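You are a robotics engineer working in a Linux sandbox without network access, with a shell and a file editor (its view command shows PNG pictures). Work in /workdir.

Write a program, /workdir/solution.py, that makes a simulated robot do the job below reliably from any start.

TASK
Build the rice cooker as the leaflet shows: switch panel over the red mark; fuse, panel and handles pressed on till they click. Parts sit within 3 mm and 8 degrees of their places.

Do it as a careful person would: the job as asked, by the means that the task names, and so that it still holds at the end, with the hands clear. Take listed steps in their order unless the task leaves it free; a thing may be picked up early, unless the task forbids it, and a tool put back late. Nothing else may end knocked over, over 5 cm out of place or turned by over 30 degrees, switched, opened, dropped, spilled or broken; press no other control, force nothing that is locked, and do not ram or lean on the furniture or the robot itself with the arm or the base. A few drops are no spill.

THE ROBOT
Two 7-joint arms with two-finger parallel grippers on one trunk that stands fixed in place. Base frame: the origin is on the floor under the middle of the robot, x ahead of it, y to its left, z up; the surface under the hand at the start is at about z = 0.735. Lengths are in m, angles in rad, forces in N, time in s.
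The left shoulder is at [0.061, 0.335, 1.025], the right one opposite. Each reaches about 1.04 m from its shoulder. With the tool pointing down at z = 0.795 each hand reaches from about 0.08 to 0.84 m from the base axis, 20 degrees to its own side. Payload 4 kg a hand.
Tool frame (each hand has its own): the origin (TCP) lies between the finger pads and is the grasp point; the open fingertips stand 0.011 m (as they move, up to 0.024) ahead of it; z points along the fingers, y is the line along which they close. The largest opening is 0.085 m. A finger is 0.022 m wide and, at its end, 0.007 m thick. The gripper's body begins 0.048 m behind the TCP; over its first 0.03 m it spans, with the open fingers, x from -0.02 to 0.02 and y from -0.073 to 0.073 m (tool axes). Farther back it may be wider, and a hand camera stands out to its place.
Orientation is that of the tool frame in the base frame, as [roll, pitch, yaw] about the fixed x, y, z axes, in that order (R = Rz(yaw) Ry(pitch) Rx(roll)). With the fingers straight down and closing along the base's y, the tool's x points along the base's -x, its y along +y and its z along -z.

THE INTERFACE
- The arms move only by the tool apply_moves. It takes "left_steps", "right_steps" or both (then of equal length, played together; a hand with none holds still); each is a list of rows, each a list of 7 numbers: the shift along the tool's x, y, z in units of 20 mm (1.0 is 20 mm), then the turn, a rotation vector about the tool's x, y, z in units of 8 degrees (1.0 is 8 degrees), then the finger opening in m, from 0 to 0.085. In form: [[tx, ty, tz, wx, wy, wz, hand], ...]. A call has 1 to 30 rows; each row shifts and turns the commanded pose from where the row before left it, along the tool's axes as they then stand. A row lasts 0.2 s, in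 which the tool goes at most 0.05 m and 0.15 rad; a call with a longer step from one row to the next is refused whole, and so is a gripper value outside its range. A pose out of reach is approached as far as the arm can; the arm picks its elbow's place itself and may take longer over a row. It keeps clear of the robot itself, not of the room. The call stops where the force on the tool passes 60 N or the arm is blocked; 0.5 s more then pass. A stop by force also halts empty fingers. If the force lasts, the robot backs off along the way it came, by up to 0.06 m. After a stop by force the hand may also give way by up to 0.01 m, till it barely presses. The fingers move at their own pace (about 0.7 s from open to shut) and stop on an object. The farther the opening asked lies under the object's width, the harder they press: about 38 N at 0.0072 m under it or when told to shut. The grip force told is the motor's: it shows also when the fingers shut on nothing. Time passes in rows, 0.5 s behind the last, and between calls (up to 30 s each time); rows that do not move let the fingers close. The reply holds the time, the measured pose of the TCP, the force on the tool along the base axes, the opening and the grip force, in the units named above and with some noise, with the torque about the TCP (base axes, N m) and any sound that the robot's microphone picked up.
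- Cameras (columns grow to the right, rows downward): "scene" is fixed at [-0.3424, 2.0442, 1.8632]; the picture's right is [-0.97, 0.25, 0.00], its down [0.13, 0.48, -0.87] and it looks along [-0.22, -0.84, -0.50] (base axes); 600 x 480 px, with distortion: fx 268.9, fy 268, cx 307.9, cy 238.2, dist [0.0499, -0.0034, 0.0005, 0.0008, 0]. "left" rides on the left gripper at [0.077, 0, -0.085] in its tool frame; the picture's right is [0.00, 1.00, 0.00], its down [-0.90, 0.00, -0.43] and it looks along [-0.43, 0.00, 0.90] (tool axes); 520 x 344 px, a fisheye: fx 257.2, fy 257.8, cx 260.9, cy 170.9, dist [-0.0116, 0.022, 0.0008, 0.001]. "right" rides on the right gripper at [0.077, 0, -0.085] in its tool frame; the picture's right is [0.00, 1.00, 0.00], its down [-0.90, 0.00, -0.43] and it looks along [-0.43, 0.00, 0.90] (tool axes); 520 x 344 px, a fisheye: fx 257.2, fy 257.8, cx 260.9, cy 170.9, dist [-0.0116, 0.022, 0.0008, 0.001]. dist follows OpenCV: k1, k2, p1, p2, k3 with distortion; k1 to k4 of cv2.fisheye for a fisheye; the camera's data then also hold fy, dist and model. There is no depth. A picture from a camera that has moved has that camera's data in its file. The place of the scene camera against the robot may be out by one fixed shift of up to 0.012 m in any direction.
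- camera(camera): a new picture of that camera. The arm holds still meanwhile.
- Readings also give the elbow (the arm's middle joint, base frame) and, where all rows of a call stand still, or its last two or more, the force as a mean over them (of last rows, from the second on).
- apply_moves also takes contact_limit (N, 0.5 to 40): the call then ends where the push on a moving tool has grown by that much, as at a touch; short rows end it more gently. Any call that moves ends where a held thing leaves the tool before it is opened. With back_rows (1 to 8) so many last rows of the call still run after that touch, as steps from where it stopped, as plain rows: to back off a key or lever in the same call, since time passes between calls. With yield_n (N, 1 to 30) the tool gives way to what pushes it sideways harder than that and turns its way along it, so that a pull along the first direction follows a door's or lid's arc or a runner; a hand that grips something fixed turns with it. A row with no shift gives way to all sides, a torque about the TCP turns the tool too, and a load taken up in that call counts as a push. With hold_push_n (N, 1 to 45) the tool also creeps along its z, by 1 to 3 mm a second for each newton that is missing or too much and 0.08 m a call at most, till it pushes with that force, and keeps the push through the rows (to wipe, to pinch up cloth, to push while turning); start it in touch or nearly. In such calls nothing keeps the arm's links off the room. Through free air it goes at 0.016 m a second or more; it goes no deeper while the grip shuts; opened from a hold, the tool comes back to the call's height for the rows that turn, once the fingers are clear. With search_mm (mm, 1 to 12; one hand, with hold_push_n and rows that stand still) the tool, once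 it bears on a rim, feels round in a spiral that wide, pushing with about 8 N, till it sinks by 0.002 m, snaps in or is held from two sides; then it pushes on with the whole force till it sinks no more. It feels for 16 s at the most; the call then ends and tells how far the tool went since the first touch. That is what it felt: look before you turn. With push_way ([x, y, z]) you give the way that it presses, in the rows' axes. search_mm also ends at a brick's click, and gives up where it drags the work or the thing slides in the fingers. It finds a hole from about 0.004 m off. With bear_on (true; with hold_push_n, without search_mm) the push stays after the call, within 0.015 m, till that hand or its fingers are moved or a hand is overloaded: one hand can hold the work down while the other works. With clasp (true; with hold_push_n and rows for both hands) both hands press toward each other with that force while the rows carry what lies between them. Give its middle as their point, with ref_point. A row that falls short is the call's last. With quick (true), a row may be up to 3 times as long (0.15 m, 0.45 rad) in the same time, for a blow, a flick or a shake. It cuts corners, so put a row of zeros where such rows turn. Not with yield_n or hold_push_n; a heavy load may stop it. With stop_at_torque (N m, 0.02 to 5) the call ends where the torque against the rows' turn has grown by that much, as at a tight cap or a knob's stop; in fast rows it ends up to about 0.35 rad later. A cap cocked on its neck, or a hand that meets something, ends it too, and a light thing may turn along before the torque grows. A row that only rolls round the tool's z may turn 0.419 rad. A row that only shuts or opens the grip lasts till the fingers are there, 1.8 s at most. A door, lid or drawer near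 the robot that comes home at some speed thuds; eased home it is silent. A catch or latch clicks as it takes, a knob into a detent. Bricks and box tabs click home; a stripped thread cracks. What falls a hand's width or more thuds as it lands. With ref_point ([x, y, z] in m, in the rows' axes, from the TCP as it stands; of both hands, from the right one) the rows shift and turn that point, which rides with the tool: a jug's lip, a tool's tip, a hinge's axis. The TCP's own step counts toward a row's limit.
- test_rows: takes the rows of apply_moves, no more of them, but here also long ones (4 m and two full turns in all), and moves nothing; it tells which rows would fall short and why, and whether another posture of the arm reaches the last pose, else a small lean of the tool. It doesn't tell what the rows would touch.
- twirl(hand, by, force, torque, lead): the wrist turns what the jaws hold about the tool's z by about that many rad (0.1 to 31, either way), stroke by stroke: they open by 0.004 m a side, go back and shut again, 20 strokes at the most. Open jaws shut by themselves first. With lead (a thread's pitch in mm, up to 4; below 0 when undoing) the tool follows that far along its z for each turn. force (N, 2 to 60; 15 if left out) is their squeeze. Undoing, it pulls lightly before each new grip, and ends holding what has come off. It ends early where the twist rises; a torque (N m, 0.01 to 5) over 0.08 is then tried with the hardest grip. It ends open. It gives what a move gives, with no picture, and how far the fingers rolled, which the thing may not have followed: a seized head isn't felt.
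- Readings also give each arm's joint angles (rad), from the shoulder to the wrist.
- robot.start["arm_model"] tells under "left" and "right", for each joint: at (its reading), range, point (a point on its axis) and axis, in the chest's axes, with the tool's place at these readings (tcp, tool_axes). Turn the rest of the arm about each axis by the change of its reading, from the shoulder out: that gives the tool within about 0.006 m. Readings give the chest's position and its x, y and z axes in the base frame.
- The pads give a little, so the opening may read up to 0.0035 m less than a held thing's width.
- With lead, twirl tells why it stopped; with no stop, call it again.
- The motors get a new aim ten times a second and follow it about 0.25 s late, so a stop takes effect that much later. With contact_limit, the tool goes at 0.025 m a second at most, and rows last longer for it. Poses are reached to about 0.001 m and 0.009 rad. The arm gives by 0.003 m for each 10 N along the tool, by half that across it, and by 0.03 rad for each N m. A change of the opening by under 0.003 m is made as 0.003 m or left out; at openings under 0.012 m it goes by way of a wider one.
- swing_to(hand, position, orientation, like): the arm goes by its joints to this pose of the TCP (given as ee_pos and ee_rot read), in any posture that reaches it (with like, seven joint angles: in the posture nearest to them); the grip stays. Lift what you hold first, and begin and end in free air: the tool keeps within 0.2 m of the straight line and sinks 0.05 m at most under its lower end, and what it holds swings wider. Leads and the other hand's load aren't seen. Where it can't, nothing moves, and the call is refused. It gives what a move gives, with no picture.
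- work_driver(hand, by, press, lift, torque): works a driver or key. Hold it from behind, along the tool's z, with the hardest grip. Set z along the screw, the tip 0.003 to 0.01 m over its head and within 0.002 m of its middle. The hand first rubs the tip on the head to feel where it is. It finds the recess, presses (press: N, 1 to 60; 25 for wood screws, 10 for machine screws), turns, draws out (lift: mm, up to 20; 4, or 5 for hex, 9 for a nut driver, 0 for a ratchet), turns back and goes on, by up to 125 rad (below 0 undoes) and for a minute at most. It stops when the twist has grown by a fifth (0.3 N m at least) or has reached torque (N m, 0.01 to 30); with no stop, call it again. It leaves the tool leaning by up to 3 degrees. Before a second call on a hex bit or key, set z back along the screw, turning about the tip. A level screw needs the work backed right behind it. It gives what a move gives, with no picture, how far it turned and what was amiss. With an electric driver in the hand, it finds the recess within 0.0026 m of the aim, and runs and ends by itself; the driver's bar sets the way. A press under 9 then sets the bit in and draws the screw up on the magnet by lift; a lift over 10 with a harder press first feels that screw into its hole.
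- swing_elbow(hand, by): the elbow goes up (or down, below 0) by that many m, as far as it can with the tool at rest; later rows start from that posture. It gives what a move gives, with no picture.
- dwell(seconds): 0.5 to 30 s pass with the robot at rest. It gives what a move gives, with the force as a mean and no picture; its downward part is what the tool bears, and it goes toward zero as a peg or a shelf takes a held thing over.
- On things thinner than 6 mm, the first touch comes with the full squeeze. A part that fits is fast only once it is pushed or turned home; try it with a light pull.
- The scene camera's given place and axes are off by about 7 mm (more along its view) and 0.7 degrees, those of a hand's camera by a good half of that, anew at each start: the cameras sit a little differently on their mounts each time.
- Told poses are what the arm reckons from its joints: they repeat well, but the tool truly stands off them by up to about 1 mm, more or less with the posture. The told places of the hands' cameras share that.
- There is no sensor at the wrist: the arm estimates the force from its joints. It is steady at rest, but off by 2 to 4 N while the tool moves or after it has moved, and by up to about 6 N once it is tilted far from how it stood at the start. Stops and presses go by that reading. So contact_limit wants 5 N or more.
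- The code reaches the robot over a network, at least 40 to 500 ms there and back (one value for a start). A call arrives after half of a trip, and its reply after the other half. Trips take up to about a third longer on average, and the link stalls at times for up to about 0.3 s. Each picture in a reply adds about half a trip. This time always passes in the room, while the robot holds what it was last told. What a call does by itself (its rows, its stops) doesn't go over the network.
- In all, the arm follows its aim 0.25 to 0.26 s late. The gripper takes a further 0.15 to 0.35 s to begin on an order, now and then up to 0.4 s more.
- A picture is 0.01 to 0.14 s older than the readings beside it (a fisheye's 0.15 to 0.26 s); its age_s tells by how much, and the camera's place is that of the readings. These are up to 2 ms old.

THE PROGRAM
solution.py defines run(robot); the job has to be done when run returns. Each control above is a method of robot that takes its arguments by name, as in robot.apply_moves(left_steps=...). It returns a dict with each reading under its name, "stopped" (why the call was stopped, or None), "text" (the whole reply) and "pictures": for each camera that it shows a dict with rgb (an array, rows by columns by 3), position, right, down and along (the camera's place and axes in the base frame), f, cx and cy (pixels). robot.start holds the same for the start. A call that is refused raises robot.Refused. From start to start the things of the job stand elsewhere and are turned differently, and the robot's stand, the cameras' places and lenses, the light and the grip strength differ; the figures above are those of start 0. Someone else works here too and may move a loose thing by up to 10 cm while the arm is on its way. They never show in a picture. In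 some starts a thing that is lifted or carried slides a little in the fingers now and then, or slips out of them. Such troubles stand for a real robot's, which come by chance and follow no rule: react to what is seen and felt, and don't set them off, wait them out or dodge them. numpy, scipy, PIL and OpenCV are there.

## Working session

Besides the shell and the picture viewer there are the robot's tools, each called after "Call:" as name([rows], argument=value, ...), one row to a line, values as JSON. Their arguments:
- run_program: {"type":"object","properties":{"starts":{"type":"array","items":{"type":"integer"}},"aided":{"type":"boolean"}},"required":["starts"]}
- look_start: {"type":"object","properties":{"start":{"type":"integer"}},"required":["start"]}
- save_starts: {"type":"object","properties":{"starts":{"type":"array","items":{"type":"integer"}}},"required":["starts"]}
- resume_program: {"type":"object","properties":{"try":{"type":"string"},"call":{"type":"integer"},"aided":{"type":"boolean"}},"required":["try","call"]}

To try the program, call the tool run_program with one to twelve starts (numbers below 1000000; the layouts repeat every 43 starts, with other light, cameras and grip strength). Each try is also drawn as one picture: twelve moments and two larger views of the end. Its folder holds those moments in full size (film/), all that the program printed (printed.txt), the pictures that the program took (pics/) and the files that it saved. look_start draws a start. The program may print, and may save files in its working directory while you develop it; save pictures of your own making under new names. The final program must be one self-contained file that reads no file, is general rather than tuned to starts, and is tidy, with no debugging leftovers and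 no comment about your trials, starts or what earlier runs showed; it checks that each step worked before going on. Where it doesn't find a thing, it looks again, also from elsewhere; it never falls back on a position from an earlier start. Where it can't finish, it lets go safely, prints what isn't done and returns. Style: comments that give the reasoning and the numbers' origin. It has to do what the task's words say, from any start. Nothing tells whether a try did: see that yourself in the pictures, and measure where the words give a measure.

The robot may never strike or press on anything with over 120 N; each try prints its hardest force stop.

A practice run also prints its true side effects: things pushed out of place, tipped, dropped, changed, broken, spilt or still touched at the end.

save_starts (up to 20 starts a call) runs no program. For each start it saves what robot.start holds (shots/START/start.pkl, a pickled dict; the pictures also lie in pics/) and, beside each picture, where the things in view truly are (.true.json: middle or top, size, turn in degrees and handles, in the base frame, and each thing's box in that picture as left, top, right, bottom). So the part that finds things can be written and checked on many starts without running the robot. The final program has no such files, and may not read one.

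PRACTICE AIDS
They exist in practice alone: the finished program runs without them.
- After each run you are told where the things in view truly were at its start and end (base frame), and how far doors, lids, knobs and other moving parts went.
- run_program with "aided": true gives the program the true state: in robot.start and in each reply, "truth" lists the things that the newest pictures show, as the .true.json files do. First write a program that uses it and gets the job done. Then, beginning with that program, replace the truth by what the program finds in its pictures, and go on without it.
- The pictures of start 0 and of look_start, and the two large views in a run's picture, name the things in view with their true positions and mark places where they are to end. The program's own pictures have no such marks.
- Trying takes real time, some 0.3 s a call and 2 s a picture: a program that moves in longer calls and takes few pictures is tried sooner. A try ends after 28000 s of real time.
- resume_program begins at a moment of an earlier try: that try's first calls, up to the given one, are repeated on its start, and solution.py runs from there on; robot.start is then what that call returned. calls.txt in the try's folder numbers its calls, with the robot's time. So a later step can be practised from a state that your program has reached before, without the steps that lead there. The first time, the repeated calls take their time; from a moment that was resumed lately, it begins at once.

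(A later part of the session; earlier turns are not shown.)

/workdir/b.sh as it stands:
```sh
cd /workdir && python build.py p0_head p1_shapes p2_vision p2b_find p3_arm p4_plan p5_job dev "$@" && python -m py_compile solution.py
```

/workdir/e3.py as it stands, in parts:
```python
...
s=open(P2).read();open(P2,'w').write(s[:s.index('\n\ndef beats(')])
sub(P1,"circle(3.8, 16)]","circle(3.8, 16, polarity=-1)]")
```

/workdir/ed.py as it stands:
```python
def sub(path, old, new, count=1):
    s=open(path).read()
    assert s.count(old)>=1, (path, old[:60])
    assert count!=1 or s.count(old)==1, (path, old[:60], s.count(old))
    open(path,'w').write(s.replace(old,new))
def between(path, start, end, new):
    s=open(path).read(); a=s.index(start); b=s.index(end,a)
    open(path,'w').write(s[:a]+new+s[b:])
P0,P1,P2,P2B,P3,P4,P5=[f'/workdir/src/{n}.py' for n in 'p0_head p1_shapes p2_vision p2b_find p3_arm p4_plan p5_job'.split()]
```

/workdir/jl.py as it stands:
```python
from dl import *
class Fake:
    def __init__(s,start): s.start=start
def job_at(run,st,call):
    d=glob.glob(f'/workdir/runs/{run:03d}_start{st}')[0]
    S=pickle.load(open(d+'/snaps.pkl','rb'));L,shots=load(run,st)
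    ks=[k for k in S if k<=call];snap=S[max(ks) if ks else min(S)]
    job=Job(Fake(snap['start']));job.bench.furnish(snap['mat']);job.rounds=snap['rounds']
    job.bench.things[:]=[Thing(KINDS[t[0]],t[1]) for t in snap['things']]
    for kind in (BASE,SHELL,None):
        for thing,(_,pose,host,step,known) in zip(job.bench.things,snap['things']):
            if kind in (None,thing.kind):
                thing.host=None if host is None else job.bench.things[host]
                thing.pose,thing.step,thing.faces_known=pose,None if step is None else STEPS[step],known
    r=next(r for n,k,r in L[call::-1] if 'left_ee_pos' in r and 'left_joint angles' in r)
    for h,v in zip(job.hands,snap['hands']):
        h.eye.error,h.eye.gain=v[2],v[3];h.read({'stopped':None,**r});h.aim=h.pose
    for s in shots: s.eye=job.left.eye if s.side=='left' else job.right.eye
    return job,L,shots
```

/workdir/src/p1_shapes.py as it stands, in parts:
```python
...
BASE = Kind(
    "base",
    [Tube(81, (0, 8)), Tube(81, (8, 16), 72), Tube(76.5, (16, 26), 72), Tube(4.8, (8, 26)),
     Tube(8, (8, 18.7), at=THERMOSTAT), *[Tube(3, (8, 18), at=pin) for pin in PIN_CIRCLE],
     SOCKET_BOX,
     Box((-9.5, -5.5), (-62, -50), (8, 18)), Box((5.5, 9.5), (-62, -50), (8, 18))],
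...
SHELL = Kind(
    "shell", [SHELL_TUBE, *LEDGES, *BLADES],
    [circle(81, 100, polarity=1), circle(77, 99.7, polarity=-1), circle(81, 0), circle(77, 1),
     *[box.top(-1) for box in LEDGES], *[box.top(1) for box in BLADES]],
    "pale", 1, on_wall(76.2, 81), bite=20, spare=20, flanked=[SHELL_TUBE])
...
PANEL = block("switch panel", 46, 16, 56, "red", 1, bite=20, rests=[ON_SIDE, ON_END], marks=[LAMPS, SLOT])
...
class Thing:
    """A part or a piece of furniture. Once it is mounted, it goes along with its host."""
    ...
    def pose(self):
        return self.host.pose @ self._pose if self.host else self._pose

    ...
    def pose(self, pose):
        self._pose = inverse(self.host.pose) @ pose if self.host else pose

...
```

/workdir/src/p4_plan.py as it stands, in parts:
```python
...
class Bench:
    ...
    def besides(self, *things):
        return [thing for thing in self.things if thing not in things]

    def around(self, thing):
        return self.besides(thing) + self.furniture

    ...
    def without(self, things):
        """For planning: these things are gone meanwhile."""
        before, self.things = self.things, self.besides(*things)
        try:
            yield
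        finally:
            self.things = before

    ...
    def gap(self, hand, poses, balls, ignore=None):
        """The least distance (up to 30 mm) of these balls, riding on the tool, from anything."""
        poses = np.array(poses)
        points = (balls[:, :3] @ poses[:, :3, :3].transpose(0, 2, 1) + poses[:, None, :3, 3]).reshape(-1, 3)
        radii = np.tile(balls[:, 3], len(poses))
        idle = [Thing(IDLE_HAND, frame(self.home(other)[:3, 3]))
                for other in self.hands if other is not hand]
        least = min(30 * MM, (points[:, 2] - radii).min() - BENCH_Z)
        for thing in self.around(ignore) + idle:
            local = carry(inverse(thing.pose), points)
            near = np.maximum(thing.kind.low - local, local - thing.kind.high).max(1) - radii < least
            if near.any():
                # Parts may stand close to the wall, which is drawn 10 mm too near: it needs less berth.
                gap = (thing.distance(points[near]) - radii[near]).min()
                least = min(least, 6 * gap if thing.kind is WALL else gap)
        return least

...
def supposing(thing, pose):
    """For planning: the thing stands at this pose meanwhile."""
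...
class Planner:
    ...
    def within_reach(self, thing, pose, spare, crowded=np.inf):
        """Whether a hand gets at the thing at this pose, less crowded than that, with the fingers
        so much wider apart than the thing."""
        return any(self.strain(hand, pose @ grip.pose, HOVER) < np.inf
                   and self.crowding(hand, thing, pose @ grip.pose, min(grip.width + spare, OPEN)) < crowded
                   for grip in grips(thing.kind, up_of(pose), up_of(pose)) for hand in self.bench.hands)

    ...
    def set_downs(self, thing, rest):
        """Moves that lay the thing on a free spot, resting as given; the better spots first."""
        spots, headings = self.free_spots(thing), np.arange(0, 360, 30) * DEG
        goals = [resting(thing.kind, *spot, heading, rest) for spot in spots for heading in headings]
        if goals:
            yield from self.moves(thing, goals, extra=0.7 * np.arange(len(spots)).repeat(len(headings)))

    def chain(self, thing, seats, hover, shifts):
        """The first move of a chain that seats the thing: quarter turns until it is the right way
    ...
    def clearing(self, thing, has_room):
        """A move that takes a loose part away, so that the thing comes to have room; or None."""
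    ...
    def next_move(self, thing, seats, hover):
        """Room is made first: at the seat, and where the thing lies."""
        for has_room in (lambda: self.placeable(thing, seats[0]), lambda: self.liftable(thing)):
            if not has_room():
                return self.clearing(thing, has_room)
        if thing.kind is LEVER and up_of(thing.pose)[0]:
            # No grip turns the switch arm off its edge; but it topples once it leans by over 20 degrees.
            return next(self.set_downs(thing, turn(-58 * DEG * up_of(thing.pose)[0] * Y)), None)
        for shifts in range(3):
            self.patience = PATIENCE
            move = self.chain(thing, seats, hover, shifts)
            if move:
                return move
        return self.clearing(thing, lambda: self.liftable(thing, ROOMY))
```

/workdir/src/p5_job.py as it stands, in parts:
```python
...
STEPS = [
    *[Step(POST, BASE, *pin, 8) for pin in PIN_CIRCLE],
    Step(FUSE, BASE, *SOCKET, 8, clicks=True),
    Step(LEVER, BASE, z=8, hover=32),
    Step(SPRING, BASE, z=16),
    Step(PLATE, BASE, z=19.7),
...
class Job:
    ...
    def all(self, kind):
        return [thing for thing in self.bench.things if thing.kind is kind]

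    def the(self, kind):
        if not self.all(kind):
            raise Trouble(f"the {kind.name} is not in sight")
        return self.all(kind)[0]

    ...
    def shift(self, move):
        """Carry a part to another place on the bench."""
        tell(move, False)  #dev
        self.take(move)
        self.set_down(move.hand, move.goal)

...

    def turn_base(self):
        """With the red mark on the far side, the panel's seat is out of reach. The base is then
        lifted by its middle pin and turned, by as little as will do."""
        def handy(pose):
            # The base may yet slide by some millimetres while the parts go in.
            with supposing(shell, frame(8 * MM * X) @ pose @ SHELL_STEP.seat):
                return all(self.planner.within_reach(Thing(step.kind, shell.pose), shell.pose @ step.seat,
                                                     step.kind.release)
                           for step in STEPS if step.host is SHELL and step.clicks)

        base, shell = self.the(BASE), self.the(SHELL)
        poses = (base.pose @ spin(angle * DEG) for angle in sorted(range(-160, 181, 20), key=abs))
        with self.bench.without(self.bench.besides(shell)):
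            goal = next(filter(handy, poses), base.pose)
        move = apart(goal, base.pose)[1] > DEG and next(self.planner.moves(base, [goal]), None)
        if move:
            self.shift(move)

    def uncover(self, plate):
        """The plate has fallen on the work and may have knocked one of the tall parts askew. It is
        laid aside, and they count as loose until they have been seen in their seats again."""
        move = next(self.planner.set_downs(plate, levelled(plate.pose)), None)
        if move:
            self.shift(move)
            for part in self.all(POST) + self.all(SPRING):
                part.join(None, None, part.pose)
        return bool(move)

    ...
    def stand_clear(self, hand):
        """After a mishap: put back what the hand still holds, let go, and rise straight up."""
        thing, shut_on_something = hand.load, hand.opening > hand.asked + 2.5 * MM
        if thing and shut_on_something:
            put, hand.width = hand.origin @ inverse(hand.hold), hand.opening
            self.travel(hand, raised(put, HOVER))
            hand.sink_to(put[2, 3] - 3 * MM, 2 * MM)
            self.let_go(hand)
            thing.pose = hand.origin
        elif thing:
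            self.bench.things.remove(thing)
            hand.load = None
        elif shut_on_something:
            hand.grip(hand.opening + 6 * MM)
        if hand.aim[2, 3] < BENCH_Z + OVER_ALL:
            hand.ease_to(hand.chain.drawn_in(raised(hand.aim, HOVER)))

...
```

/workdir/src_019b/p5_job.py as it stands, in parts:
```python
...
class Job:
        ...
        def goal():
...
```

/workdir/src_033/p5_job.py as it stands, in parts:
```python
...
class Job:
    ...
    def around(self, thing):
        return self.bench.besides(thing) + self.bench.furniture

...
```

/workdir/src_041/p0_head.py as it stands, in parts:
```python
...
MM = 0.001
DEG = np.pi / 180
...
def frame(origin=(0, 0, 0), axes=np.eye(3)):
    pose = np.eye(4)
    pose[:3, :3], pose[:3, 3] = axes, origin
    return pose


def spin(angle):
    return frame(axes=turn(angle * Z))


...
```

```bash
cd /workdir && cp -r src src_051 && cat > e36.py <<'E'
from ed import *
between(P5,'    def turn_base(self):','    def uncover(self, plate):','''    def turn_base(self):
        """With the red mark on the far side, the panel's seat is out of reach. The base is then
        lifted by its middle pin and turned by as little as will do, or else taken to a free spot."""
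        def handy(pose):
            # The base may yet slide by some millimetres while the parts go in.
            with self.bench.without(self.bench.besides(shell)):
                with supposing(shell, frame(8 * MM * X) @ pose @ SHELL_STEP.seat):
                    return all(planner.within_reach(Thing(step.kind, shell.pose), shell.pose @ step.seat,
                                                    step.kind.release)
                               for step in STEPS if step.host is SHELL and step.clicks)

        base, shell, planner = self.the(BASE), self.the(SHELL), self.planner
        if handy(base.pose):
            return
        turned = (base.pose @ spin(angle * DEG) for angle in sorted(range(-160, 181, 20), key=abs))
        moves = [planner.moves(base, [goal]) for goal in itertools.islice(filter(handy, turned), 3)]
        for move in itertools.chain(*moves, planner.set_downs(base, np.eye(3))):
            if handy(move.goal):
                return self.shift(move)

''')
sub(P4,'''        for thing in self.around(ignore) + idle:
''','''        # What is mounted on the ignored thing goes where that goes.
        for thing in [other for other in self.around(ignore) if not ignore or other.host is not ignore] + idle:
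''')
sub(P4,'''            if not has_room():
                return self.clearing(thing, has_room)
''','''            move = None if has_room() else self.clearing(thing, has_room)
            if move:
                return move
''')
E
cat ed.py; python e36.py; grep -n "def turn_base" -A24 src/p5_job.py; grep -n "\.gap(" src/p*.py | cut -c1-170; grep -n "^class Thing" -A48 src/p1_shapes.py
```

```text
def sub(path, old, new, count=1):
    s=open(path).read()
    assert s.count(old)>=1, (path, old[:60])
    assert count!=1 or s.count(old)==1, (path, old[:60], s.count(old))
    open(path,'w').write(s.replace(old,new))
def between(path, start, end, new):
    s=open(path).read(); a=s.index(start); b=s.index(end,a)
    open(path,'w').write(s[:a]+new+s[b:])
P0,P1,P2,P2B,P3,P4,P5=[f'/workdir/src/{n}.py' for n in 'p0_head p1_shapes p2_vision p2b_find p3_arm p4_plan p5_job'.split()]
556:    def turn_base(self):
557-        """With the red mark on the far side, the panel's seat is out of reach. The base is then
558-        lifted by its middle pin and turned by as little as will do, or else taken to a free spot."""
559-        def handy(pose):
560-            # The base may yet slide by some millimetres while the parts go in.
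561-            with self.bench.without(self.bench.besides(shell)):
562-                with supposing(shell, frame(8 * MM * X) @ pose @ SHELL_STEP.seat):
563-                    return all(planner.within_reach(Thing(step.kind, shell.pose), shell.pose @ step.seat,
564-                                                    step.kind.release)
565-                               for step in STEPS if step.host is SHELL and step.clicks)
566-
567-        base, shell, planner = self.the(BASE), self.the(SHELL), self.planner
568-        if handy(base.pose):
569-            return
570-        turned = (base.pose @ spin(angle * DEG) for angle in sorted(range(-160, 181, 20), key=abs))
571-        moves = [planner.moves(base, [goal]) for goal in itertools.islice(filter(handy, turned), 3)]
572-        for move in itertools.chain(*moves, planner.set_downs(base, np.eye(3))):
573-            if handy(move.goal):
574-                return self.shift(move)
575-
576-    def uncover(self, plate):
577-        """The plate has fallen on the work and may have knocked one of the tall parts askew. It is
578-        laid aside, and they count as loose until they have been seen in their seats again."""
579-        move = next(self.planner.set_downs(plate, levelled(plate.pose)), None)
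580-        if move:
src/p4_plan.py:84:            return self.gap(hand, [first] + glide(first, last, laps, 12 * MM), balls, load) >= margin
src/p4_plan.py:96:        tight = min(0.5 * MM, self.gap(hand, [start, goal], balls, load) - 0.5 * MM)
src/p4_plan.py:103:        out = max(exits, key=lambda pose: self.gap(hand, [pose], balls, load)) if roofed else start
src/p4_plan.py:216:        if self.bench.gap(hand, [pose], balls, thing) < 0.5 * MM:
src/p4_plan.py:219:        gap = self.bench.gap(hand, descent, balls, thing)
src/p4_plan.py:403:                        and self.bench.gap(hand, swept[0], hand_balls(0)) > MM
src/p4_plan.py:404:                        and self.bench.gap(hand, np.vstack(swept), hand_balls(0), thing) > MM
src/p5_job.py:262:                        and self.bench.gap(hand, [tool], hand_balls(OPEN)) > 10 * MM
src/p5_job.py:373:        if self.bench.gap(hand, [pick], hand_balls(grip.opening), thing) < -2 * MM:
src/p5_job.py:396:        if self.bench.gap(hand, [hand.aim], hand_balls(OPEN), thing) > 5 * MM:
305:class Thing:
306-    """A part or a piece of furniture. Once it is mounted, it goes along with its host."""
307-
308-    def __init__(self, kind, pose):
309-        self.kind, self.faces_known = kind, not kind.marks
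310-        self.join(None, None, pose)
311-
312-    def join(self, host, step, pose):
313-        """From now on it sits on this host, or on none, by this step of the leaflet."""
314-        self.host, self.step = host, step
315-        self.pose = pose
316-
317-    @property
318-    def pose(self):
319-        return self.host.pose @ self._pose if self.host else self._pose
320-
321-    @pose.setter
322-    def pose(self, pose):
323-        self._pose = inverse(self.host.pose) @ pose if self.host else pose
324-
325-    @property
326-    def middle(self):
327-        return carry(self.pose, self.kind.middle)
328-
329-    def distance(self, points):
330-        return self.kind.distance(carry(inverse(self.pose), points))
331-
332-    def hit(self, eye, rays):
333-        eye, rays = carry(inverse(self.pose), eye), rays @ self.pose[:3, :3]
334-        enter, leave = slab(self.kind.low, self.kind.high, eye, rays)
335-        near, length = enter.max(1) < leave.min(1), np.full(len(rays), np.inf)
336-        if near.any():
337-            length[near] = np.min([solid.hit(eye, rays[near]) for solid in self.kind.solids], axis=0)
338-        return length
339-
340-
341-def resting(kind, x, y, heading, rest=np.eye(3), floor=BENCH_Z):
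342-    """The pose of a part that rests at the height of the floor, with its middle over x, y."""
343-    axes = turn(heading * Z) @ rest
344-    middle = axes @ kind.middle
345-    return frame((x - middle[0], y - middle[1], floor - (kind.skin @ axes[2]).min()), axes)
346-
347-
348-# ---------------------------------------------------------------- the gripper
349-
350-CAMERA = np.array([0.077, 0, -0.085])         # in the tool frame, as the task gives it
351-MOUNT = frame(CAMERA, turn(-25.5 * DEG * Y) @ turn(90 * DEG * Z))
352-WRIST = 0.31                                  # from the tool point back to the wrist's middle
353-PAD = 11 * MM                                 # half a finger's width
```

```bash
cd /workdir && cat > e37.py <<'E'
from ed import *
sub(P4,'''        # What is mounted on the ignored thing goes where that goes.
        for thing in [other for other in self.around(ignore) if not ignore or other.host is not ignore] + idle:
''','''        for thing in self.apart_from(ignore) + self.furniture + idle:
''')
sub(P4,'''    def around(self, thing):
''','''    def apart_from(self, thing):
        """The parts that stay behind when this one is carried off."""
        return [other for other in self.besides(thing) if not (thing and other.host is thing)]

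    def around(self, thing):
''')
sub(P5,'''        elif thing:
            self.bench.things.remove(thing)
''','''        elif thing:
            self.bench.things = self.bench.apart_from(thing)
''')
E
python e37.py; sh b.sh; cat > t106.py <<'E'
from jl import *
import time
for call in (94,118,142):
    job,L,shots=job_at(51,321,call)
    job.shift=lambda m: print('shift',m.hand.side,np.round(m.goal[:2,3]*1000),round(np.arctan2(m.goal[1,0],m.goal[0,0])/DEG))
    t=time.time();job.turn_base();print(call,time.time()-t)
job,L,shots=job_at(51,321,524)
step=[s for s in STEPS if s.kind is PANEL][0]
t=time.time();m=job.planner.next_move(job.the(PANEL),[job.the(SHELL).pose@step.seat],step.hover);print(m and (m.hand.side,np.round(m.goal,2)),time.time()-t)
E
python t106.py; cat lib.py | head
```

```text
shift right [657. -20.] -1
94 24.13514804840088
shift right [657. -20.] -1
118 23.694763660430908
shift right [657. -19.] -1
142 23.440715074539185
None 261.0734272003174
import os
for _p in ['p0_head','p1_shapes','p2_vision','p2b_find','p3_arm','p4_plan','p5_job']:
    _f=f'/workdir/src/{_p}.py'
    if os.path.exists(_f): exec(compile(open(_f).read(),_f,'exec'))
```

Call:
run_program(starts=[321,331,332,333,334,335,336,344,345,346,347,348], aided=true)

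```text
start 321: the program ran to its end; ended at 1338 s after 651 calls; force stops 0; side effects: none; picture: runs/052_start321/film.png
truly, at the start (base frame, m): rice cooker base middle [0.643, -0.086, 0.748], turned 82.0 degrees; ceramic post middle [0.524, -0.109, 0.746], turned -85.0 degrees; ceramic post middle [0.769, 0.007, 0.746], turned -171.0 degrees; ceramic post middle [0.633, -0.253, 0.746], turned -45.0 degrees; switch arm middle [0.494, -0.211, 0.739], turned 162.0 degrees; sensor spring middle [0.454, -0.049, 0.741], turned -53.0 degrees; heating plate middle [0.406, 0.179, 0.745], turned 52.0 degrees; pot sensor middle [0.355, -0.172, 0.743], turned 84.0 degrees; rice cooker shell middle [0.667, 0.163, 0.785], turned -88.0 degrees; inner pot middle [0.707, -0.374, 0.78], turned 90.0 degrees; rice cooker lid middle [0.504, -0.371, 0.756], turned -83.0 degrees; thermal fuse middle [0.774, -0.048, 0.741], turned -70.0 degrees; switch panel middle [0.558, -0.228, 0.743], turned 2.0 degrees; side handle middle [0.37, 0.026, 0.744], turned -81.0 degrees; side handle middle [0.467, -0.137, 0.744], turned 72.0 degrees; steel thumb nut middle [0.48, 0.313, 0.741], turned -90.0 degrees
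truly, at the end (base frame, m): rice cooker base middle [0.643, -0.086, 0.748], turned 42.0 degrees; switch arm middle [0.662, -0.107, 0.747], turned 42.0 degrees; heating plate middle [0.643, -0.085, 0.764], turned 41.0 degrees; pot sensor middle [0.643, -0.086, 0.771], turned 81.0 degrees; rice cooker shell middle [0.649, -0.092, 0.801], turned 41.0 degrees; inner pot middle [0.643, -0.086, 0.818], turned 87.0 degrees; rice cooker lid middle [0.642, -0.085, 0.877], turned -86.0 degrees; switch panel middle [0.703, -0.154, 0.787], turned 41.0 degrees; side handle middle [0.714, -0.023, 0.83], turned -138.0 degrees; motor end bell middle [0.525, 0.393, 0.754], turned 0.0 degrees; motor stator middle [0.525, 0.478, 0.753], turned 0.0 degrees; front fan guard middle [0.7, 0.371, 0.754], turned 0.0 degrees; motor rotor middle [0.755, 0.508, 0.8], turned -90.0 degrees; guard cap middle [0.755, 0.581, 0.742], turned -90.0 degrees
end 651 1338 left 0

start 331: the program ran to its end; ended at 2723 s after 1713 calls; force stops 0; side effects: none; picture: runs/052_start331/film.png
truly, at the start (base frame, m): rice cooker base middle [0.628, -0.088, 0.748], turned -88.0 degrees; ceramic post middle [0.477, 0.026, 0.746], turned 109.0 degrees; ceramic post middle [0.405, -0.096, 0.746], turned 71.0 degrees; ceramic post middle [0.758, -0.198, 0.746], turned 149.0 degrees; switch arm middle [0.413, -0.184, 0.739], turned -172.0 degrees; sensor spring middle [0.596, -0.225, 0.741], turned -3.0 degrees; heating plate middle [0.368, 0.079, 0.745], turned -67.0 degrees; pot sensor middle [0.544, 0.066, 0.743], turned 35.0 degrees; rice cooker shell middle [0.679, 0.158, 0.785], turned -94.0 degrees; inner pot middle [0.692, -0.384, 0.78], turned -88.0 degrees;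 rice cooker lid middle [0.469, -0.375, 0.756], turned 137.0 degrees; thermal fuse middle [0.764, -0.106, 0.741], turned -173.0 degrees; switch panel middle [0.494, -0.183, 0.743], turned -155.0 degrees; side handle middle [0.5, -0.109, 0.744], turned -78.0 degrees; side handle middle [0.698, -0.219, 0.744], turned 72.0 degrees; steel thumb nut middle [0.535, 0.313, 0.741], turned -90.0 degrees
truly, at the end (base frame, m): rice cooker base middle [0.634, -0.08, 0.748], turned -80.0 degrees; switch arm middle [0.606, -0.085, 0.747], turned -80.0 degrees; sensor spring middle [0.635, -0.08, 0.757], turned 6.0 degrees; heating plate middle [0.636, -0.08, 0.764], turned -81.0 degrees; pot sensor middle [0.544, 0.066, 0.743], turned 35.0 degrees; rice cooker shell middle [0.679, 0.158, 0.785], turned -94.0 degrees; inner pot middle [0.692, -0.384, 0.78], turned -88.0 degrees; rice cooker lid middle [0.469, -0.375, 0.756], turned 137.0 degrees; thermal fuse middle [0.663, -0.114, 0.751], turned 101.0 degrees; switch panel middle [0.494, -0.183, 0.743], turned -155.0 degrees; side handle middle [0.5, -0.109, 0.744], turned -78.0 degrees; side handle middle [0.698, -0.219, 0.744], turned 72.0 degrees; motor end bell middle [0.525, 0.393, 0.754], turned 0.0 degrees; motor stator middle [0.525, 0.478, 0.753], turned 0.0 degrees; steel thumb nut middle [0.48, 0.313, 0.741], turned -90.0 degrees; steel thumb nut middle [0.535, 0.313, 0.741], turned -90.0 degrees
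end 1713 2723 left 8

start 332: the program ran to its end; ended at 1360 s after 719 calls; force stops 0; side effects: none; picture: runs/052_start332/film.png
truly, at the start (base frame, m): rice cooker base middle [0.634, -0.075, 0.748], turned -90.0 degrees; ceramic post middle [0.449, 0.045, 0.746], turned -25.0 degrees; ceramic post middle [0.382, -0.005, 0.746], turned 176.0 degrees; ceramic post middle [0.422, -0.003, 0.746], turned 8.0 degrees; switch arm middle [0.354, -0.135, 0.739], turned -122.0 degrees; sensor spring middle [0.76, -0.104, 0.741], turned 158.0 degrees; heating plate middle [0.431, 0.188, 0.745], turned 24.0 degrees; pot sensor middle [0.758, -0.186, 0.743], turned 157.0 degrees; rice cooker shell middle [0.673, 0.144, 0.785], turned -94.0 degrees; inner pot middle [0.693, -0.334, 0.78], turned -89.0 degrees; rice cooker lid middle [0.501, -0.349, 0.756], turned -1.0 degrees; thermal fuse middle [0.758, -0.042, 0.743], turned -106.0 degrees; switch panel middle [0.495, -0.126, 0.743], turned -38.0 degrees; side handle middle [0.523, 0.011, 0.744], turned -2.0 degrees; side handle middle [0.522, -0.23, 0.744], turned 174.0 degrees; steel thumb nut middle [0.535, 0.313, 0.741], turned -90.0 degrees
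truly, at the end (base frame, m): rice cooker base middle [0.635, -0.075, 0.748], turned -90.0 degrees; heating plate middle [0.636, -0.075, 0.764], turned 31.0 degrees; rice cooker shell middle [0.627, -0.075, 0.801], turned -89.0 degrees; inner pot middle [0.636, -0.075, 0.818], turned -87.0 degrees; rice cooker lid middle [0.636, -0.075, 0.877], turned 1.0 degrees; switch panel middle [0.545, -0.077, 0.787], turned -89.0 degrees; motor end bell middle [0.525, 0.393, 0.754], turned 0.0 degrees; motor stator middle [0.525, 0.478, 0.753], turned 0.0 degrees; steel thumb nut middle [0.535, 0.313, 0.741], turned -90.0 degrees; front fan guard middle [0.7, 0.371, 0.754], turned 0.0 degrees; motor rotor middle [0.755, 0.508, 0.8], turned -90.0 degrees; guard cap middle [0.755, 0.581, 0.742], turned -90.0 degrees
end 719 1360 left 0

start 333: the program ran to its end; ended at 1274 s after 737 calls; force stops 0; side effects: none; picture: runs/052_start333/film.png
truly, at the start (base frame, m): rice cooker base middle [0.697, -0.194, 0.748], turned -90.0 degrees; ceramic post middle [0.524, -0.288, 0.746], turned 123.0 degrees; ceramic post middle [0.545, -0.248, 0.746], turned -114.0 degrees; ceramic post middle [0.557, -0.285, 0.746], turned -89.0 degrees; switch arm middle [0.429, -0.255, 0.739], turned -17.0 degrees; sensor spring middle [0.819, -0.207, 0.741], turned -37.0 degrees; heating plate middle [0.514, 0.061, 0.745], turned 162.0 degrees; rice cooker shell middle [0.721, 0.029, 0.785], turned -101.0 degrees; inner pot middle [0.757, -0.447, 0.78], turned -90.0 degrees; rice cooker lid middle [0.569, -0.481, 0.756], turned -93.0 degrees; thermal fuse middle [0.455, -0.183, 0.741], turned -121.0 degrees; switch panel middle [0.807, -0.318, 0.743],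 turned 88.0 degrees; side handle middle [0.562, -0.148, 0.744], turned -63.0 degrees; side handle middle [0.582, -0.337, 0.744], turned 7.0 degrees; steel thumb nut middle [0.53, 0.213, 0.741], turned -90.0 degrees; steel thumb nut middle [0.585, 0.213, 0.741], turned -90.0 degrees
truly, at the end (base frame, m): rice cooker base middle [0.696, -0.194, 0.748], turned -90.0 degrees; ceramic post middle [0.676, -0.158, 0.754], turned -90.0 degrees; switch arm middle [0.667, -0.194, 0.747], turned -90.0 degrees; heating plate middle [0.697, -0.194, 0.764], turned 149.0 degrees; rice cooker shell middle [0.688, -0.193, 0.801], turned -91.0 degrees; inner pot middle [0.697, -0.194, 0.818], turned -91.0 degrees; rice cooker lid middle [0.697, -0.194, 0.877], turned -94.0 degrees; switch panel middle [0.606, -0.192, 0.787], turned -90.0 degrees; side handle middle [0.699, -0.099, 0.83], turned -90.0 degrees; side handle middle [0.696, -0.288, 0.83], turned 88.0 degrees; motor end bell middle [0.575, 0.293, 0.754], turned 0.0 degrees; motor stator middle [0.575, 0.378, 0.753], turned 0.0 degrees; steel thumb nut middle [0.585, 0.213, 0.741], turned -90.0 degrees; front fan guard middle [0.75, 0.271, 0.754], turned 0.0 degrees; motor rotor middle [0.805, 0.408, 0.8], turned -90.0 degrees; guard cap middle [0.805, 0.481, 0.742], turned -90.0 degrees
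end 737 1274 left 0

start 334: the program ran to its end; ended at 1235 s after 701 calls; force stops 0; side effects: none; picture: runs/052_start334/film.png
truly, at the start (base frame, m): rice cooker base middle [0.651, -0.086, 0.748], turned -94.0 degrees; ceramic post middle [0.458, -0.049, 0.746], turned -49.0 degrees; ceramic post middle [0.792, -0.103, 0.746], turned 51.0 degrees; ceramic post middle [0.763, -0.009, 0.746], turned -122.0 degrees; switch arm middle [0.45, -0.227, 0.739], turned -36.0 degrees; sensor spring middle [0.661, -0.253, 0.741], turned -129.0 degrees; heating plate middle [0.559, 0.114, 0.745], turned 141.0 degrees; pot sensor middle [0.789, -0.234, 0.743], turned -125.0 degrees; rice cooker shell middle [0.751, 0.13, 0.785], turned -90.0 degrees; inner pot middle [0.757, -0.365, 0.78], turned -94.0 degrees; rice cooker lid middle [0.526, -0.398, 0.756], turned -140.0 degrees; thermal fuse middle [0.731, -0.222, 0.741], turned -163.0 degrees; switch panel middle [0.571, -0.233, 0.743], turned -171.0 degrees; side handle middle [0.506, -0.15, 0.744], turned -118.0 degrees; side handle middle [0.516, -0.05, 0.744], turned -123.0 degrees; steel thumb nut middle [0.53, 0.313, 0.741], turned -90.0 degrees
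truly, at the end (base frame, m): rice cooker base middle [0.653, -0.085, 0.748], turned -94.0 degrees; rice cooker shell middle [0.643, -0.084, 0.801], turned -96.0 degrees; inner pot middle [0.653, -0.085, 0.818], turned -99.0 degrees; rice cooker lid middle [0.653, -0.085, 0.877], turned -145.0 degrees; switch panel middle [0.562, -0.076, 0.787], turned -95.0 degrees; side handle middle [0.643, -0.179, 0.83], turned -96.0 degrees; motor end bell middle [0.575, 0.393, 0.754], turned 0.0 degrees; motor stator middle [0.575, 0.478, 0.753], turned 0.0 degrees; front fan guard middle [0.75, 0.371, 0.754], turned 0.0 degrees; motor rotor middle [0.805, 0.508, 0.8], turned -90.0 degrees; guard cap middle [0.805, 0.581, 0.742], turned -90.0 degrees
end 701 1235 left 0

start 335: the program ran to its end; ended at 1184 s after 681 calls; force stops 0; side effects: none; picture: runs/052_start335/film.png
truly, at the start (base frame, m): rice cooker base middle [0.614, -0.118, 0.748], turned -95.0 degrees; ceramic post middle [0.462, 0.09, 0.746], turned 117.0 degrees; ceramic post middle [0.65, -0.247, 0.746], turned 55.0 degrees; ceramic post middle [0.509, 0.053, 0.746], turned -149.0 degrees; switch arm middle [0.467, -0.203, 0.739], turned 79.0 degrees; sensor spring middle [0.737, -0.196, 0.741], turned 5.0 degrees; heating plate middle [0.364, 0.096, 0.745], turned -100.0 degrees; pot sensor middle [0.746, -0.119, 0.743], turned 67.0 degrees; rice cooker shell middle [0.688, 0.146, 0.785], turned -88.0 degrees; inner pot middle [0.696, -0.365, 0.78], turned -78.0 degrees; rice cooker lid middle [0.482, -0.351, 0.756], turned -61.0 degrees; thermal fuse middle [0.774, -0.015, 0.743], turned -85.0 degrees; switch panel middle [0.468, -0.073, 0.743], turned -3.0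 degrees; side handle middle [0.461, -0.144, 0.744], turned -52.0 degrees; side handle middle [0.391, -0.064, 0.744], turned -112.0 degrees; steel thumb nut middle [0.535, 0.313, 0.741], turned -90.0 degrees
truly, at the end (base frame, m): rice cooker base middle [0.615, -0.117, 0.748], turned -95.0 degrees; rice cooker shell middle [0.606, -0.117, 0.801], turned -95.0 degrees; inner pot middle [0.615, -0.117, 0.818], turned -82.0 degrees; rice cooker lid middle [0.616, -0.117, 0.877], turned -65.0 degrees; switch panel middle [0.524, -0.11, 0.787], turned -94.0 degrees; side handle middle [0.608, -0.212, 0.83], turned -95.0 degrees; motor end bell middle [0.525, 0.393, 0.754], turned 0.0 degrees; motor stator middle [0.525, 0.478, 0.753], turned 0.0 degrees; spacer sleeve middle [0.48, 0.543, 0.741], turned -90.0 degrees; front fan guard middle [0.7, 0.371, 0.754], turned 0.0 degrees; motor rotor middle [0.755, 0.508, 0.8], turned -90.0 degrees; guard cap middle [0.755, 0.581, 0.742], turned -90.0 degrees
end 681 1184 left 0

start 336: the program ran to its end; ended at 1656 s after 940 calls; force stops 0; side effects: none; picture: runs/052_start336/film.png
truly, at the start (base frame, m): rice cooker base middle [0.619, -0.088, 0.748], turned -87.0 degrees; ceramic post middle [0.506, -0.197, 0.746], turned -71.0 degrees; ceramic post middle [0.403, -0.207, 0.746], turned -91.0 degrees; ceramic post middle [0.466, -0.219, 0.746], turned -25.0 degrees; switch arm middle [0.446, -0.127, 0.739], turned -127.0 degrees; sensor spring middle [0.693, -0.201, 0.741], turned -21.0 degrees; heating plate middle [0.496, 0.094, 0.745], turned -110.0 degrees; pot sensor middle [0.75, -0.207, 0.743], turned 81.0 degrees; rice cooker shell middle [0.701, 0.13, 0.785],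 turned -90.0 degrees; inner pot middle [0.704, -0.374, 0.78], turned -82.0 degrees; rice cooker lid middle [0.495, -0.396, 0.756], turned -61.0 degrees; thermal fuse middle [0.471, 0.225, 0.741], turned 40.0 degrees; switch panel middle [0.614, -0.234, 0.743], turned 165.0 degrees; side handle middle [0.375, 0.123, 0.744], turned -63.0 degrees; side handle middle [0.37, -0.054, 0.744], turned -17.0 degrees; steel thumb nut middle [0.535, 0.313, 0.741], turned -90.0 degrees
truly, at the end (base frame, m): rice cooker base middle [0.62, -0.088, 0.748], turned -86.0 degrees; heating plate middle [0.62, -0.087, 0.764], turned -87.0 degrees; rice cooker shell middle [0.611, -0.087, 0.801], turned -86.0 degrees; inner pot middle [0.62, -0.087, 0.818], turned -78.0 degrees; rice cooker lid middle [0.62, -0.086, 0.877], turned -61.0 degrees; switch panel middle [0.529, -0.093, 0.787], turned -86.0 degrees; motor end bell middle [0.525, 0.393, 0.754], turned 0.0 degrees; motor stator middle [0.525, 0.478, 0.753], turned 0.0 degrees; steel thumb nut middle [0.48, 0.313, 0.741], turned -90.0 degrees; steel thumb nut middle [0.535, 0.313, 0.741], turned -90.0 degrees; front fan guard middle [0.7, 0.371, 0.754], turned 0.0 degrees; motor rotor middle [0.755, 0.508, 0.8], turned -90.0 degrees; guard cap middle [0.755, 0.581, 0.742], turned -90.0 degrees
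end 940 1656 left 0

start 344: the program ran to its end; ended at 1287 s after 723 calls; force stops 0; side effects: none; picture: runs/052_start344/film.png
truly, at the start (base frame, m): rice cooker base middle [0.624, -0.098, 0.748], turned -98.0 degrees; ceramic post middle [0.381, 0.036, 0.746], turned 8.0 degrees; ceramic post middle [0.437, 0.021, 0.746], turned 138.0 degrees; ceramic post middle [0.518, -0.237, 0.746], turned 51.0 degrees; switch arm middle [0.391, -0.163, 0.739], turned -162.0 degrees; sensor spring middle [0.652, -0.223, 0.741], turned 68.0 degrees; heating plate middle [0.386, 0.161, 0.745], turned -135.0 degrees; pot sensor middle [0.754, -0.19, 0.743], turned -153.0 degrees; rice cooker shell middle [0.608, 0.116, 0.785], turned -89.0 degrees; inner pot middle [0.715, -0.36, 0.78], turned -90.0 degrees; rice cooker lid middle [0.464, -0.358, 0.756], turned -97.0 degrees; thermal fuse middle [0.753, -0.068, 0.741], turned 67.0 degrees; switch panel middle [0.482, -0.07, 0.743], turned -115.0 degrees; side handle middle [0.373, -0.073, 0.744], turned -145.0 degrees; side handle middle [0.596, -0.262, 0.744], turned -42.0 degrees; steel thumb nut middle [0.48, 0.313, 0.741], turned -90.0 degrees
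truly, at the end (base frame, m): rice cooker base middle [0.625, -0.098, 0.748], turned -98.0 degrees; heating plate middle [0.626, -0.098, 0.764], turned -97.0 degrees; pot sensor middle [0.626, -0.099, 0.771], turned -137.0 degrees; rice cooker shell middle [0.617, -0.097, 0.801], turned -97.0 degrees; inner pot middle [0.626, -0.098, 0.818], turned -96.0 degrees; rice cooker lid middle [0.626, -0.099, 0.877], turned -103.0 degrees; switch panel middle [0.535, -0.087, 0.787], turned -97.0 degrees; side handle middle [0.638, -0.004, 0.83], turned -96.0 degrees; side handle middle [0.615, -0.192, 0.83], turned -98.0 degrees; motor end bell middle [0.525, 0.393, 0.754], turned 0.0 degrees; motor stator middle [0.525, 0.478, 0.753], turned 0.0 degrees; front fan guard middle [0.7, 0.371, 0.754], turned 0.0 degrees; motor rotor middle [0.755, 0.508, 0.8], turned -90.0 degrees; guard cap middle [0.755, 0.581, 0.742], turned -90.0 degrees
end 723 1287 left 0

start 345: the program ran to its end; ended at 1386 s after 713 calls; force stops 0; side effects: none; picture: runs/052_start345/film.png
truly, at the start (base frame, m): rice cooker base middle [0.595, -0.163, 0.748], turned 1.0 degrees; ceramic post middle [0.392, -0.032, 0.746], turned 78.0 degrees; ceramic post middle [0.69, -0.047, 0.746], turned 53.0 degrees; ceramic post middle [0.366, -0.095, 0.746], turned 35.0 degrees; switch arm middle [0.547, 0.071, 0.739], turned -54.0 degrees; sensor spring middle [0.592, -0.04, 0.741], turned 89.0 degrees; heating plate middle [0.406, 0.203, 0.745], turned -178.0 degrees; pot sensor middle [0.446, -0.092, 0.743], turned 178.0 degrees; rice cooker shell middle [0.701, 0.13, 0.785], turned -90.0 degrees; inner pot middle [0.707, -0.377, 0.78], turned -94.0 degrees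; rice cooker lid middle [0.525, -0.355, 0.756], turned -94.0 degrees; thermal fuse middle [0.743, -0.124, 0.741], turned -143.0 degrees; switch panel middle [0.738, -0.236, 0.743], turned -87.0 degrees; side handle middle [0.464, -0.222, 0.744], turned 87.0 degrees; side handle middle [0.506, 0.007, 0.744], turned 104.0 degrees; steel thumb nut middle [0.48, 0.313, 0.741], turned -90.0 degrees
truly, at the end (base frame, m): rice cooker base middle [0.596, -0.163, 0.748], turned 1.0 degrees; rice cooker shell middle [0.596, -0.172, 0.801], turned 2.0 degrees; inner pot middle [0.596, -0.163, 0.818], turned -91.0 degrees; rice cooker lid middle [0.596, -0.163, 0.877], turned -92.0 degrees; switch panel middle [0.599, -0.254, 0.787], turned 2.0 degrees; side handle middle [0.69, -0.159, 0.83], turned 2.0 degrees; side handle middle [0.502, -0.166, 0.83], turned -178.0 degrees; motor end bell middle [0.525, 0.393, 0.754], turned 0.0 degrees; motor stator middle [0.525, 0.478, 0.753], turned 0.0 degrees; front fan guard middle [0.7, 0.371, 0.754], turned 0.0 degrees; motor rotor middle [0.755, 0.508, 0.8], turned -90.0 degrees; guard cap middle [0.755, 0.581, 0.742], turned -90.0 degrees
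end 713 1386 left 0

start 346: the program ran to its end; ended at 1369 s after 640 calls; force stops 0; side effects: none; picture: runs/052_start346/film.png
truly, at the start (base frame, m): rice cooker base middle [0.635, -0.089, 0.748], turned -86.0 degrees; ceramic post middle [0.405, 0.075, 0.746], turned 158.0 degrees; ceramic post middle [0.752, -0.171, 0.746], turned 128.0 degrees; ceramic post middle [0.775, -0.043, 0.746], turned -128.0 degrees; switch arm middle [0.49, -0.24, 0.739], turned -1.0 degrees; sensor spring middle [0.683, -0.223, 0.741], turned 172.0 degrees; heating plate middle [0.471, 0.179, 0.745], turned -178.0 degrees; pot sensor middle [0.373, -0.185, 0.743], turned -18.0 degrees; rice cooker shell middle [0.675, 0.123, 0.785], turned -88.0 degrees; inner pot middle [0.715, -0.383, 0.78], turned -90.0 degrees; rice cooker lid middle [0.466, -0.403, 0.756], turned 152.0 degrees; thermal fuse middle [0.447, 0.047, 0.741], turned -175.0 degrees; switch panel middle [0.547, -0.223, 0.743], turned -95.0 degrees; side handle middle [0.751, -0.247, 0.744], turned -133.0 degrees; side handle middle [0.44, -0.153, 0.744], turned 139.0 degrees; steel thumb nut middle [0.535, 0.313, 0.741], turned -90.0 degrees
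truly, at the end (base frame, m): rice cooker base middle [0.636, -0.088, 0.748], turned -86.0 degrees; heating plate middle [0.638, -0.088, 0.764], turned 153.0 degrees; pot sensor middle [0.638, -0.089, 0.771], turned -1.0 degrees; rice cooker shell middle [0.629, -0.089, 0.801], turned -85.0 degrees; inner pot middle [0.638, -0.088, 0.818], turned -85.0 degrees; rice cooker lid middle [0.638, -0.088, 0.877], turned 156.0 degrees; switch panel middle [0.547, -0.096, 0.787], turned -85.0 degrees; side handle middle [0.63, 0.006, 0.83], turned 96.0 degrees; motor end bell middle [0.525, 0.393, 0.754], turned 0.0 degrees; motor stator middle [0.525, 0.478, 0.753], turned 0.0 degrees; front fan guard middle [0.7, 0.371, 0.754], turned 0.0 degrees; motor rotor middle [0.755, 0.508, 0.8], turned -90.0 degrees; guard cap middle [0.755, 0.581, 0.742], turned -90.0 degrees
end 640 1369 left 0

start 347: the program ran to its end; ended at 1512 s after 698 calls; force stops 0; side effects: none; picture: runs/052_start347/film.png
truly, at the start (base frame, m): rice cooker base middle [0.605, -0.081, 0.748], turned -96.0 degrees; ceramic post middle [0.447, -0.1, 0.746], turned 25.0 degrees; ceramic post middle [0.332, -0.259, 0.746], turned 54.0 degrees; ceramic post middle [0.48, -0.181, 0.746], turned 170.0 degrees; switch arm middle [0.358, -0.116, 0.739], turned -62.0 degrees; sensor spring middle [0.683, -0.25, 0.741], turned 24.0 degrees; heating plate middle [0.341, 0.12, 0.745], turned 111.0 degrees; pot sensor middle [0.433, -0.219, 0.743], turned 137.0 degrees; rice cooker shell middle [0.685, 0.155, 0.785], turned -82.0 degrees; inner pot middle [0.711, -0.359, 0.78], turned -89.0 degrees; rice cooker lid middle [0.528, -0.36, 0.756], turned -90.0 degrees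; thermal fuse middle [0.732, -0.108, 0.741], turned -44.0 degrees; switch panel middle [0.658, -0.202, 0.763], turned 2.0 degrees; side handle middle [0.733, -0.179, 0.744], turned -162.0 degrees; side handle middle [0.547, -0.218, 0.744], turned -99.0 degrees; steel thumb nut middle [0.48, 0.313, 0.741], turned -90.0 degrees
truly, at the end (base frame, m): rice cooker base middle [0.606, -0.08, 0.748], turned -96.0 degrees; switch arm middle [0.579, -0.078, 0.747], turned -96.0 degrees; heating plate middle [0.606, -0.08, 0.764], turned 144.0 degrees; pot sensor middle [0.607, -0.08, 0.771], turned 131.0 degrees; rice cooker shell middle [0.597, -0.079, 0.801], turned -96.0 degrees; inner pot middle [0.606, -0.08, 0.818], turned -95.0 degrees; rice cooker lid middle [0.607, -0.08, 0.877], turned -96.0 degrees; switch panel middle [0.516, -0.07, 0.787], turned -95.0 degrees; side handle middle [0.617, 0.014, 0.83], turned -96.0 degrees; motor end bell middle [0.525, 0.393, 0.754], turned 0.0 degrees; motor stator middle [0.525, 0.478, 0.753], turned 0.0 degrees; front fan guard middle [0.7, 0.371, 0.754], turned 0.0 degrees; motor rotor middle [0.755, 0.508, 0.8], turned -90.0 degrees; guard cap middle [0.755, 0.581, 0.742], turned -90.0 degrees
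end 698 1512 left 0

start 348: the program ran to its end; ended at 1595 s after 762 calls; force stops 0; side effects: none; picture: runs/052_start348/film.png
truly, at the start (base frame, m): rice cooker base middle [0.659, -0.142, 0.748], turned -96.0 degrees; ceramic post middle [0.605, -0.006, 0.746], turned 8.0 degrees; ceramic post middle [0.523, -0.006, 0.746], turned -91.0 degrees; ceramic post middle [0.455, -0.049, 0.746], turned -43.0 degrees; switch arm middle [0.44, -0.19, 0.739], turned -30.0 degrees; sensor spring middle [0.792, -0.131, 0.741], turned 58.0 degrees; heating plate middle [0.508, 0.125, 0.745], turned -146.0 degrees; pot sensor middle [0.81, -0.294, 0.743], turned 108.0 degrees; rice cooker shell middle [0.751, 0.08, 0.785], turned -90.0 degrees; inner pot middle [0.738, -0.427, 0.78], turned -95.0 degrees; rice cooker lid middle [0.463, -0.388, 0.756], turned -139.0 degrees; switch panel middle [0.517, -0.215, 0.743], turned 54.0 degrees; side handle middle [0.527, -0.118, 0.744], turned -25.0 degrees; side handle middle [0.732, -0.288, 0.744], turned 139.0 degrees; steel thumb nut middle [0.53, 0.263, 0.741], turned -90.0 degrees; steel thumb nut middle [0.585, 0.263, 0.741], turned -90.0 degrees
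truly, at the end (base frame, m): rice cooker base middle [0.66, -0.141, 0.748], turned -96.0 degrees; heating plate middle [0.661, -0.141, 0.764], turned -96.0 degrees; pot sensor middle [0.661, -0.14, 0.771], turned 102.0 degrees; rice cooker shell middle [0.652, -0.141, 0.801], turned -98.0 degrees; inner pot middle [0.661, -0.142, 0.818], turned -88.0 degrees; rice cooker lid middle [0.662, -0.142, 0.877], turned -132.0 degrees; switch panel middle [0.571, -0.129, 0.787], turned -97.0 degrees; side handle middle [0.674, -0.048, 0.83], turned 82.0 degrees; motor end bell middle [0.575, 0.343, 0.754], turned 0.0 degrees; motor stator middle [0.575, 0.428, 0.753], turned 0.0 degrees; front fan guard middle [0.75, 0.321, 0.754], turned 0.0 degrees; motor rotor middle [0.805, 0.458, 0.8], turned -90.0 degrees; guard cap middle [0.805, 0.531, 0.742], turned -90.0 degrees
end 762 1595 left 0
```

```bash
cd /workdir; grep -n "SEAT\| down \|looking again\|Not mounted" runs/052_start331/dev.txt | cut -c1-170 | head -90
```

```text
23:[45] t=116 ceramic post SEAT right w15 [ 759. -200.  746.] h30 l7 -> [671. -86. 743.] h32 l7
39:[82] t=195 ceramic post SEAT left w15 [477.  26. 746.] h-90 l0 -> [609. -50. 743.] h-87 l0
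48:[107] t=237 ceramic post SEAT right w15 [405. -96. 746.] h90 l0 -> [ 609. -125.  743.] h93 l0
67:[147] t=304 thermal fuse down left w26 [ 765. -109.  741.] h95 l50 -> [480.  -5. 735.] h30 l40
79:[182] t=368 thermal fuse SEAT right w12 [481.  -4. 743.] h119 l0 -> [ 656. -123.  743.] h94 l0
90:[211] t=424 switch arm SEAT left w9 [ 417. -212.  739.] h-82 l7 -> [630. -87. 743.] h5 l7
99:[237] t=475 sensor spring SEAT right w16 [ 597. -227.  741.] h90 l0 -> [630. -86. 751.] h93 l0
108:[263] t=526 heating plate SEAT right w52 [368.  79. 744.] h98 l0 -> [632. -86. 755.] h78 l0
120:[293] t=570 heating plate SEAT right w52 [632. -87. 764.] h93 l0 -> [632. -87. 755.] h93 l0
132:[323] t=612 heating plate SEAT right w52 [633. -87. 764.] h93 l0 -> [632. -87. 755.] h93 l0
144:[353] t=653 heating plate SEAT right w52 [632. -87. 764.] h93 l0 -> [632. -87. 755.] h94 l0
156:[383] t=695 heating plate SEAT right w52 [632. -86. 764.] h93 l0 -> [632. -86. 755.] h94 l0
168:[413] t=737 heating plate SEAT right w52 [632. -86. 764.] h93 l0 -> [632. -86. 755.] h94 l0
172:the heating plate has slipped out of the fingers; looking again
186:[454] t=838 heating plate SEAT right w52 [632. -86. 764.] h95 l0 -> [632. -86. 755.] h90 l0
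191:the heating plate has slipped out of the fingers; looking again
205:[498] t=934 heating plate SEAT right w52 [632. -85. 764.] h95 l0 -> [633. -86. 755.] h90 l0
217:[529] t=976 heating plate SEAT right w52 [633. -85. 764.] h94 l0 -> [633. -85. 755.] h95 l0
229:[560] t=1018 heating plate SEAT right w52 [632. -86. 764.] h95 l0 -> [633. -85. 755.] h95 l0
241:[590] t=1059 heating plate SEAT right w52 [634. -85. 764.] h95 l0 -> [633. -86. 755.] h95 l0
253:[620] t=1100 heating plate SEAT right w52 [632. -86. 764.] h95 l0 -> [633. -85. 755.] h95 l0
265:[651] t=1143 heating plate SEAT right w52 [634. -85. 764.] h95 l0 -> [633. -85. 755.] h95 l0
277:[682] t=1185 heating plate SEAT right w52 [634. -85. 764.] h94 l0 -> [634. -85. 755.] h96 l0
289:[712] t=1227 heating plate SEAT right w52 [633. -84. 764.] h95 l0 -> [634. -85. 755.] h96 l0
298:the heating plate cannot be brought into position; looking again
311:[765] t=1321 heating plate SEAT right w52 [633. -85. 764.] h97 l0 -> [633. -85. 755.] h97 l0
323:[795] t=1362 heating plate SEAT right w52 [634. -84. 764.] h97 l0 -> [634. -85. 755.] h98 l0
335:[825] t=1404 heating plate SEAT right w52 [634. -84. 764.] h83 l0 -> [634. -84. 755.] h82 l0
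347:[856] t=1447 heating plate SEAT right w52 [635. -84. 764.] h97 l0 -> [635. -84. 755.] h97 l0
359:[886] t=1489 heating plate SEAT right w52 [634. -84. 764.] h97 l0 -> [635. -84. 755.] h97 l0
371:[916] t=1531 heating plate SEAT right w52 [635. -83. 764.] h96 l0 -> [635. -84. 755.] h97 l0
383:[947] t=1573 heating plate SEAT right w52 [635. -84. 764.] h97 l0 -> [635. -84. 755.] h97 l0
395:[977] t=1616 heating plate SEAT right w52 [634. -83. 764.] h97 l0 -> [635. -84. 755.] h97 l0
404:the heating plate cannot be brought into position; looking again
417:[1027] t=1701 heating plate SEAT right w52 [635. -83. 764.] h97 l0 -> [635. -84. 755.] h97 l0
429:[1057] t=1743 heating plate SEAT right w52 [635. -83. 764.] h97 l0 -> [635. -84. 755.] h97 l0
441:[1087] t=1784 heating plate SEAT right w52 [636. -83. 764.] h97 l0 -> [635. -83. 755.] h97 l0
453:[1117] t=1827 heating plate SEAT right w52 [635. -83. 764.] h84 l0 -> [635. -83. 755.] h83 l0
465:[1147] t=1868 heating plate SEAT right w52 [635. -83. 764.] h96 l0 -> [635. -83. 755.] h98 l0
470:the heating plate has slipped out of the fingers; looking again
484:[1189] t=1966 heating plate SEAT right w52 [634. -83. 764.] h83 l0 -> [635. -83. 755.] h82 l0
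496:[1220] t=2009 heating plate SEAT right w52 [634. -82. 764.] h83 l0 -> [634. -82. 755.] h83 l0
508:[1250] t=2050 heating plate SEAT right w52 [634. -82. 764.] h83 l0 -> [634. -82. 755.] h84 l0
520:[1281] t=2092 heating plate SEAT right w52 [635. -82. 764.] h83 l0 -> [635. -82. 755.] h83 l0
532:[1311] t=2133 heating plate SEAT right w52 [635. -82. 764.] h83 l0 -> [635. -82. 755.] h84 l0
544:[1342] t=2175 heating plate SEAT right w52 [635. -82. 764.] h84 l0 -> [635. -82. 755.] h84 l0
556:[1372] t=2218 heating plate SEAT right w52 [634. -81. 764.] h84 l0 -> [635. -82. 755.] h84 l0
568:[1402] t=2260 heating plate SEAT right w52 [635. -82. 764.] h84 l0 -> [635. -82. 755.] h84 l0
577:the heating plate cannot be brought into position; looking again
601:[1472] t=2391 heating plate SEAT right w52 [635. -81. 764.] h84 l0 -> [635. -81. 755.] h84 l0
613:[1503] t=2433 heating plate SEAT right w52 [635. -81. 764.] h84 l0 -> [636. -82. 755.] h84 l0
625:[1534] t=2475 heating plate SEAT right w52 [635. -81. 764.] h85 l0 -> [636. -81. 755.] h85 l0
637:[1565] t=2516 heating plate SEAT right w52 [636. -80. 764.] h84 l0 -> [636. -81. 755.] h84 l0
649:[1596] t=2558 heating plate SEAT right w52 [635. -80. 764.] h85 l0 -> [636. -81. 755.] h85 l0
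661:[1626] t=2599 heating plate SEAT right w52 [637. -81. 764.] h84 l0 -> [636. -81. 755.] h85 l0
673:[1657] t=2641 heating plate SEAT right w52 [636. -80. 764.] h84 l0 -> [636. -80. 755.] h85 l0
685:[1688] t=2683 heating plate SEAT right w52 [636. -80. 764.] h84 l0 -> [636. -80. 755.] h85 l0
694:the heating plate cannot be brought into position; looking again
695:Not mounted: heating plate, pot sensor, shell, side handle, side handle, switch panel, inner pot, lid
```

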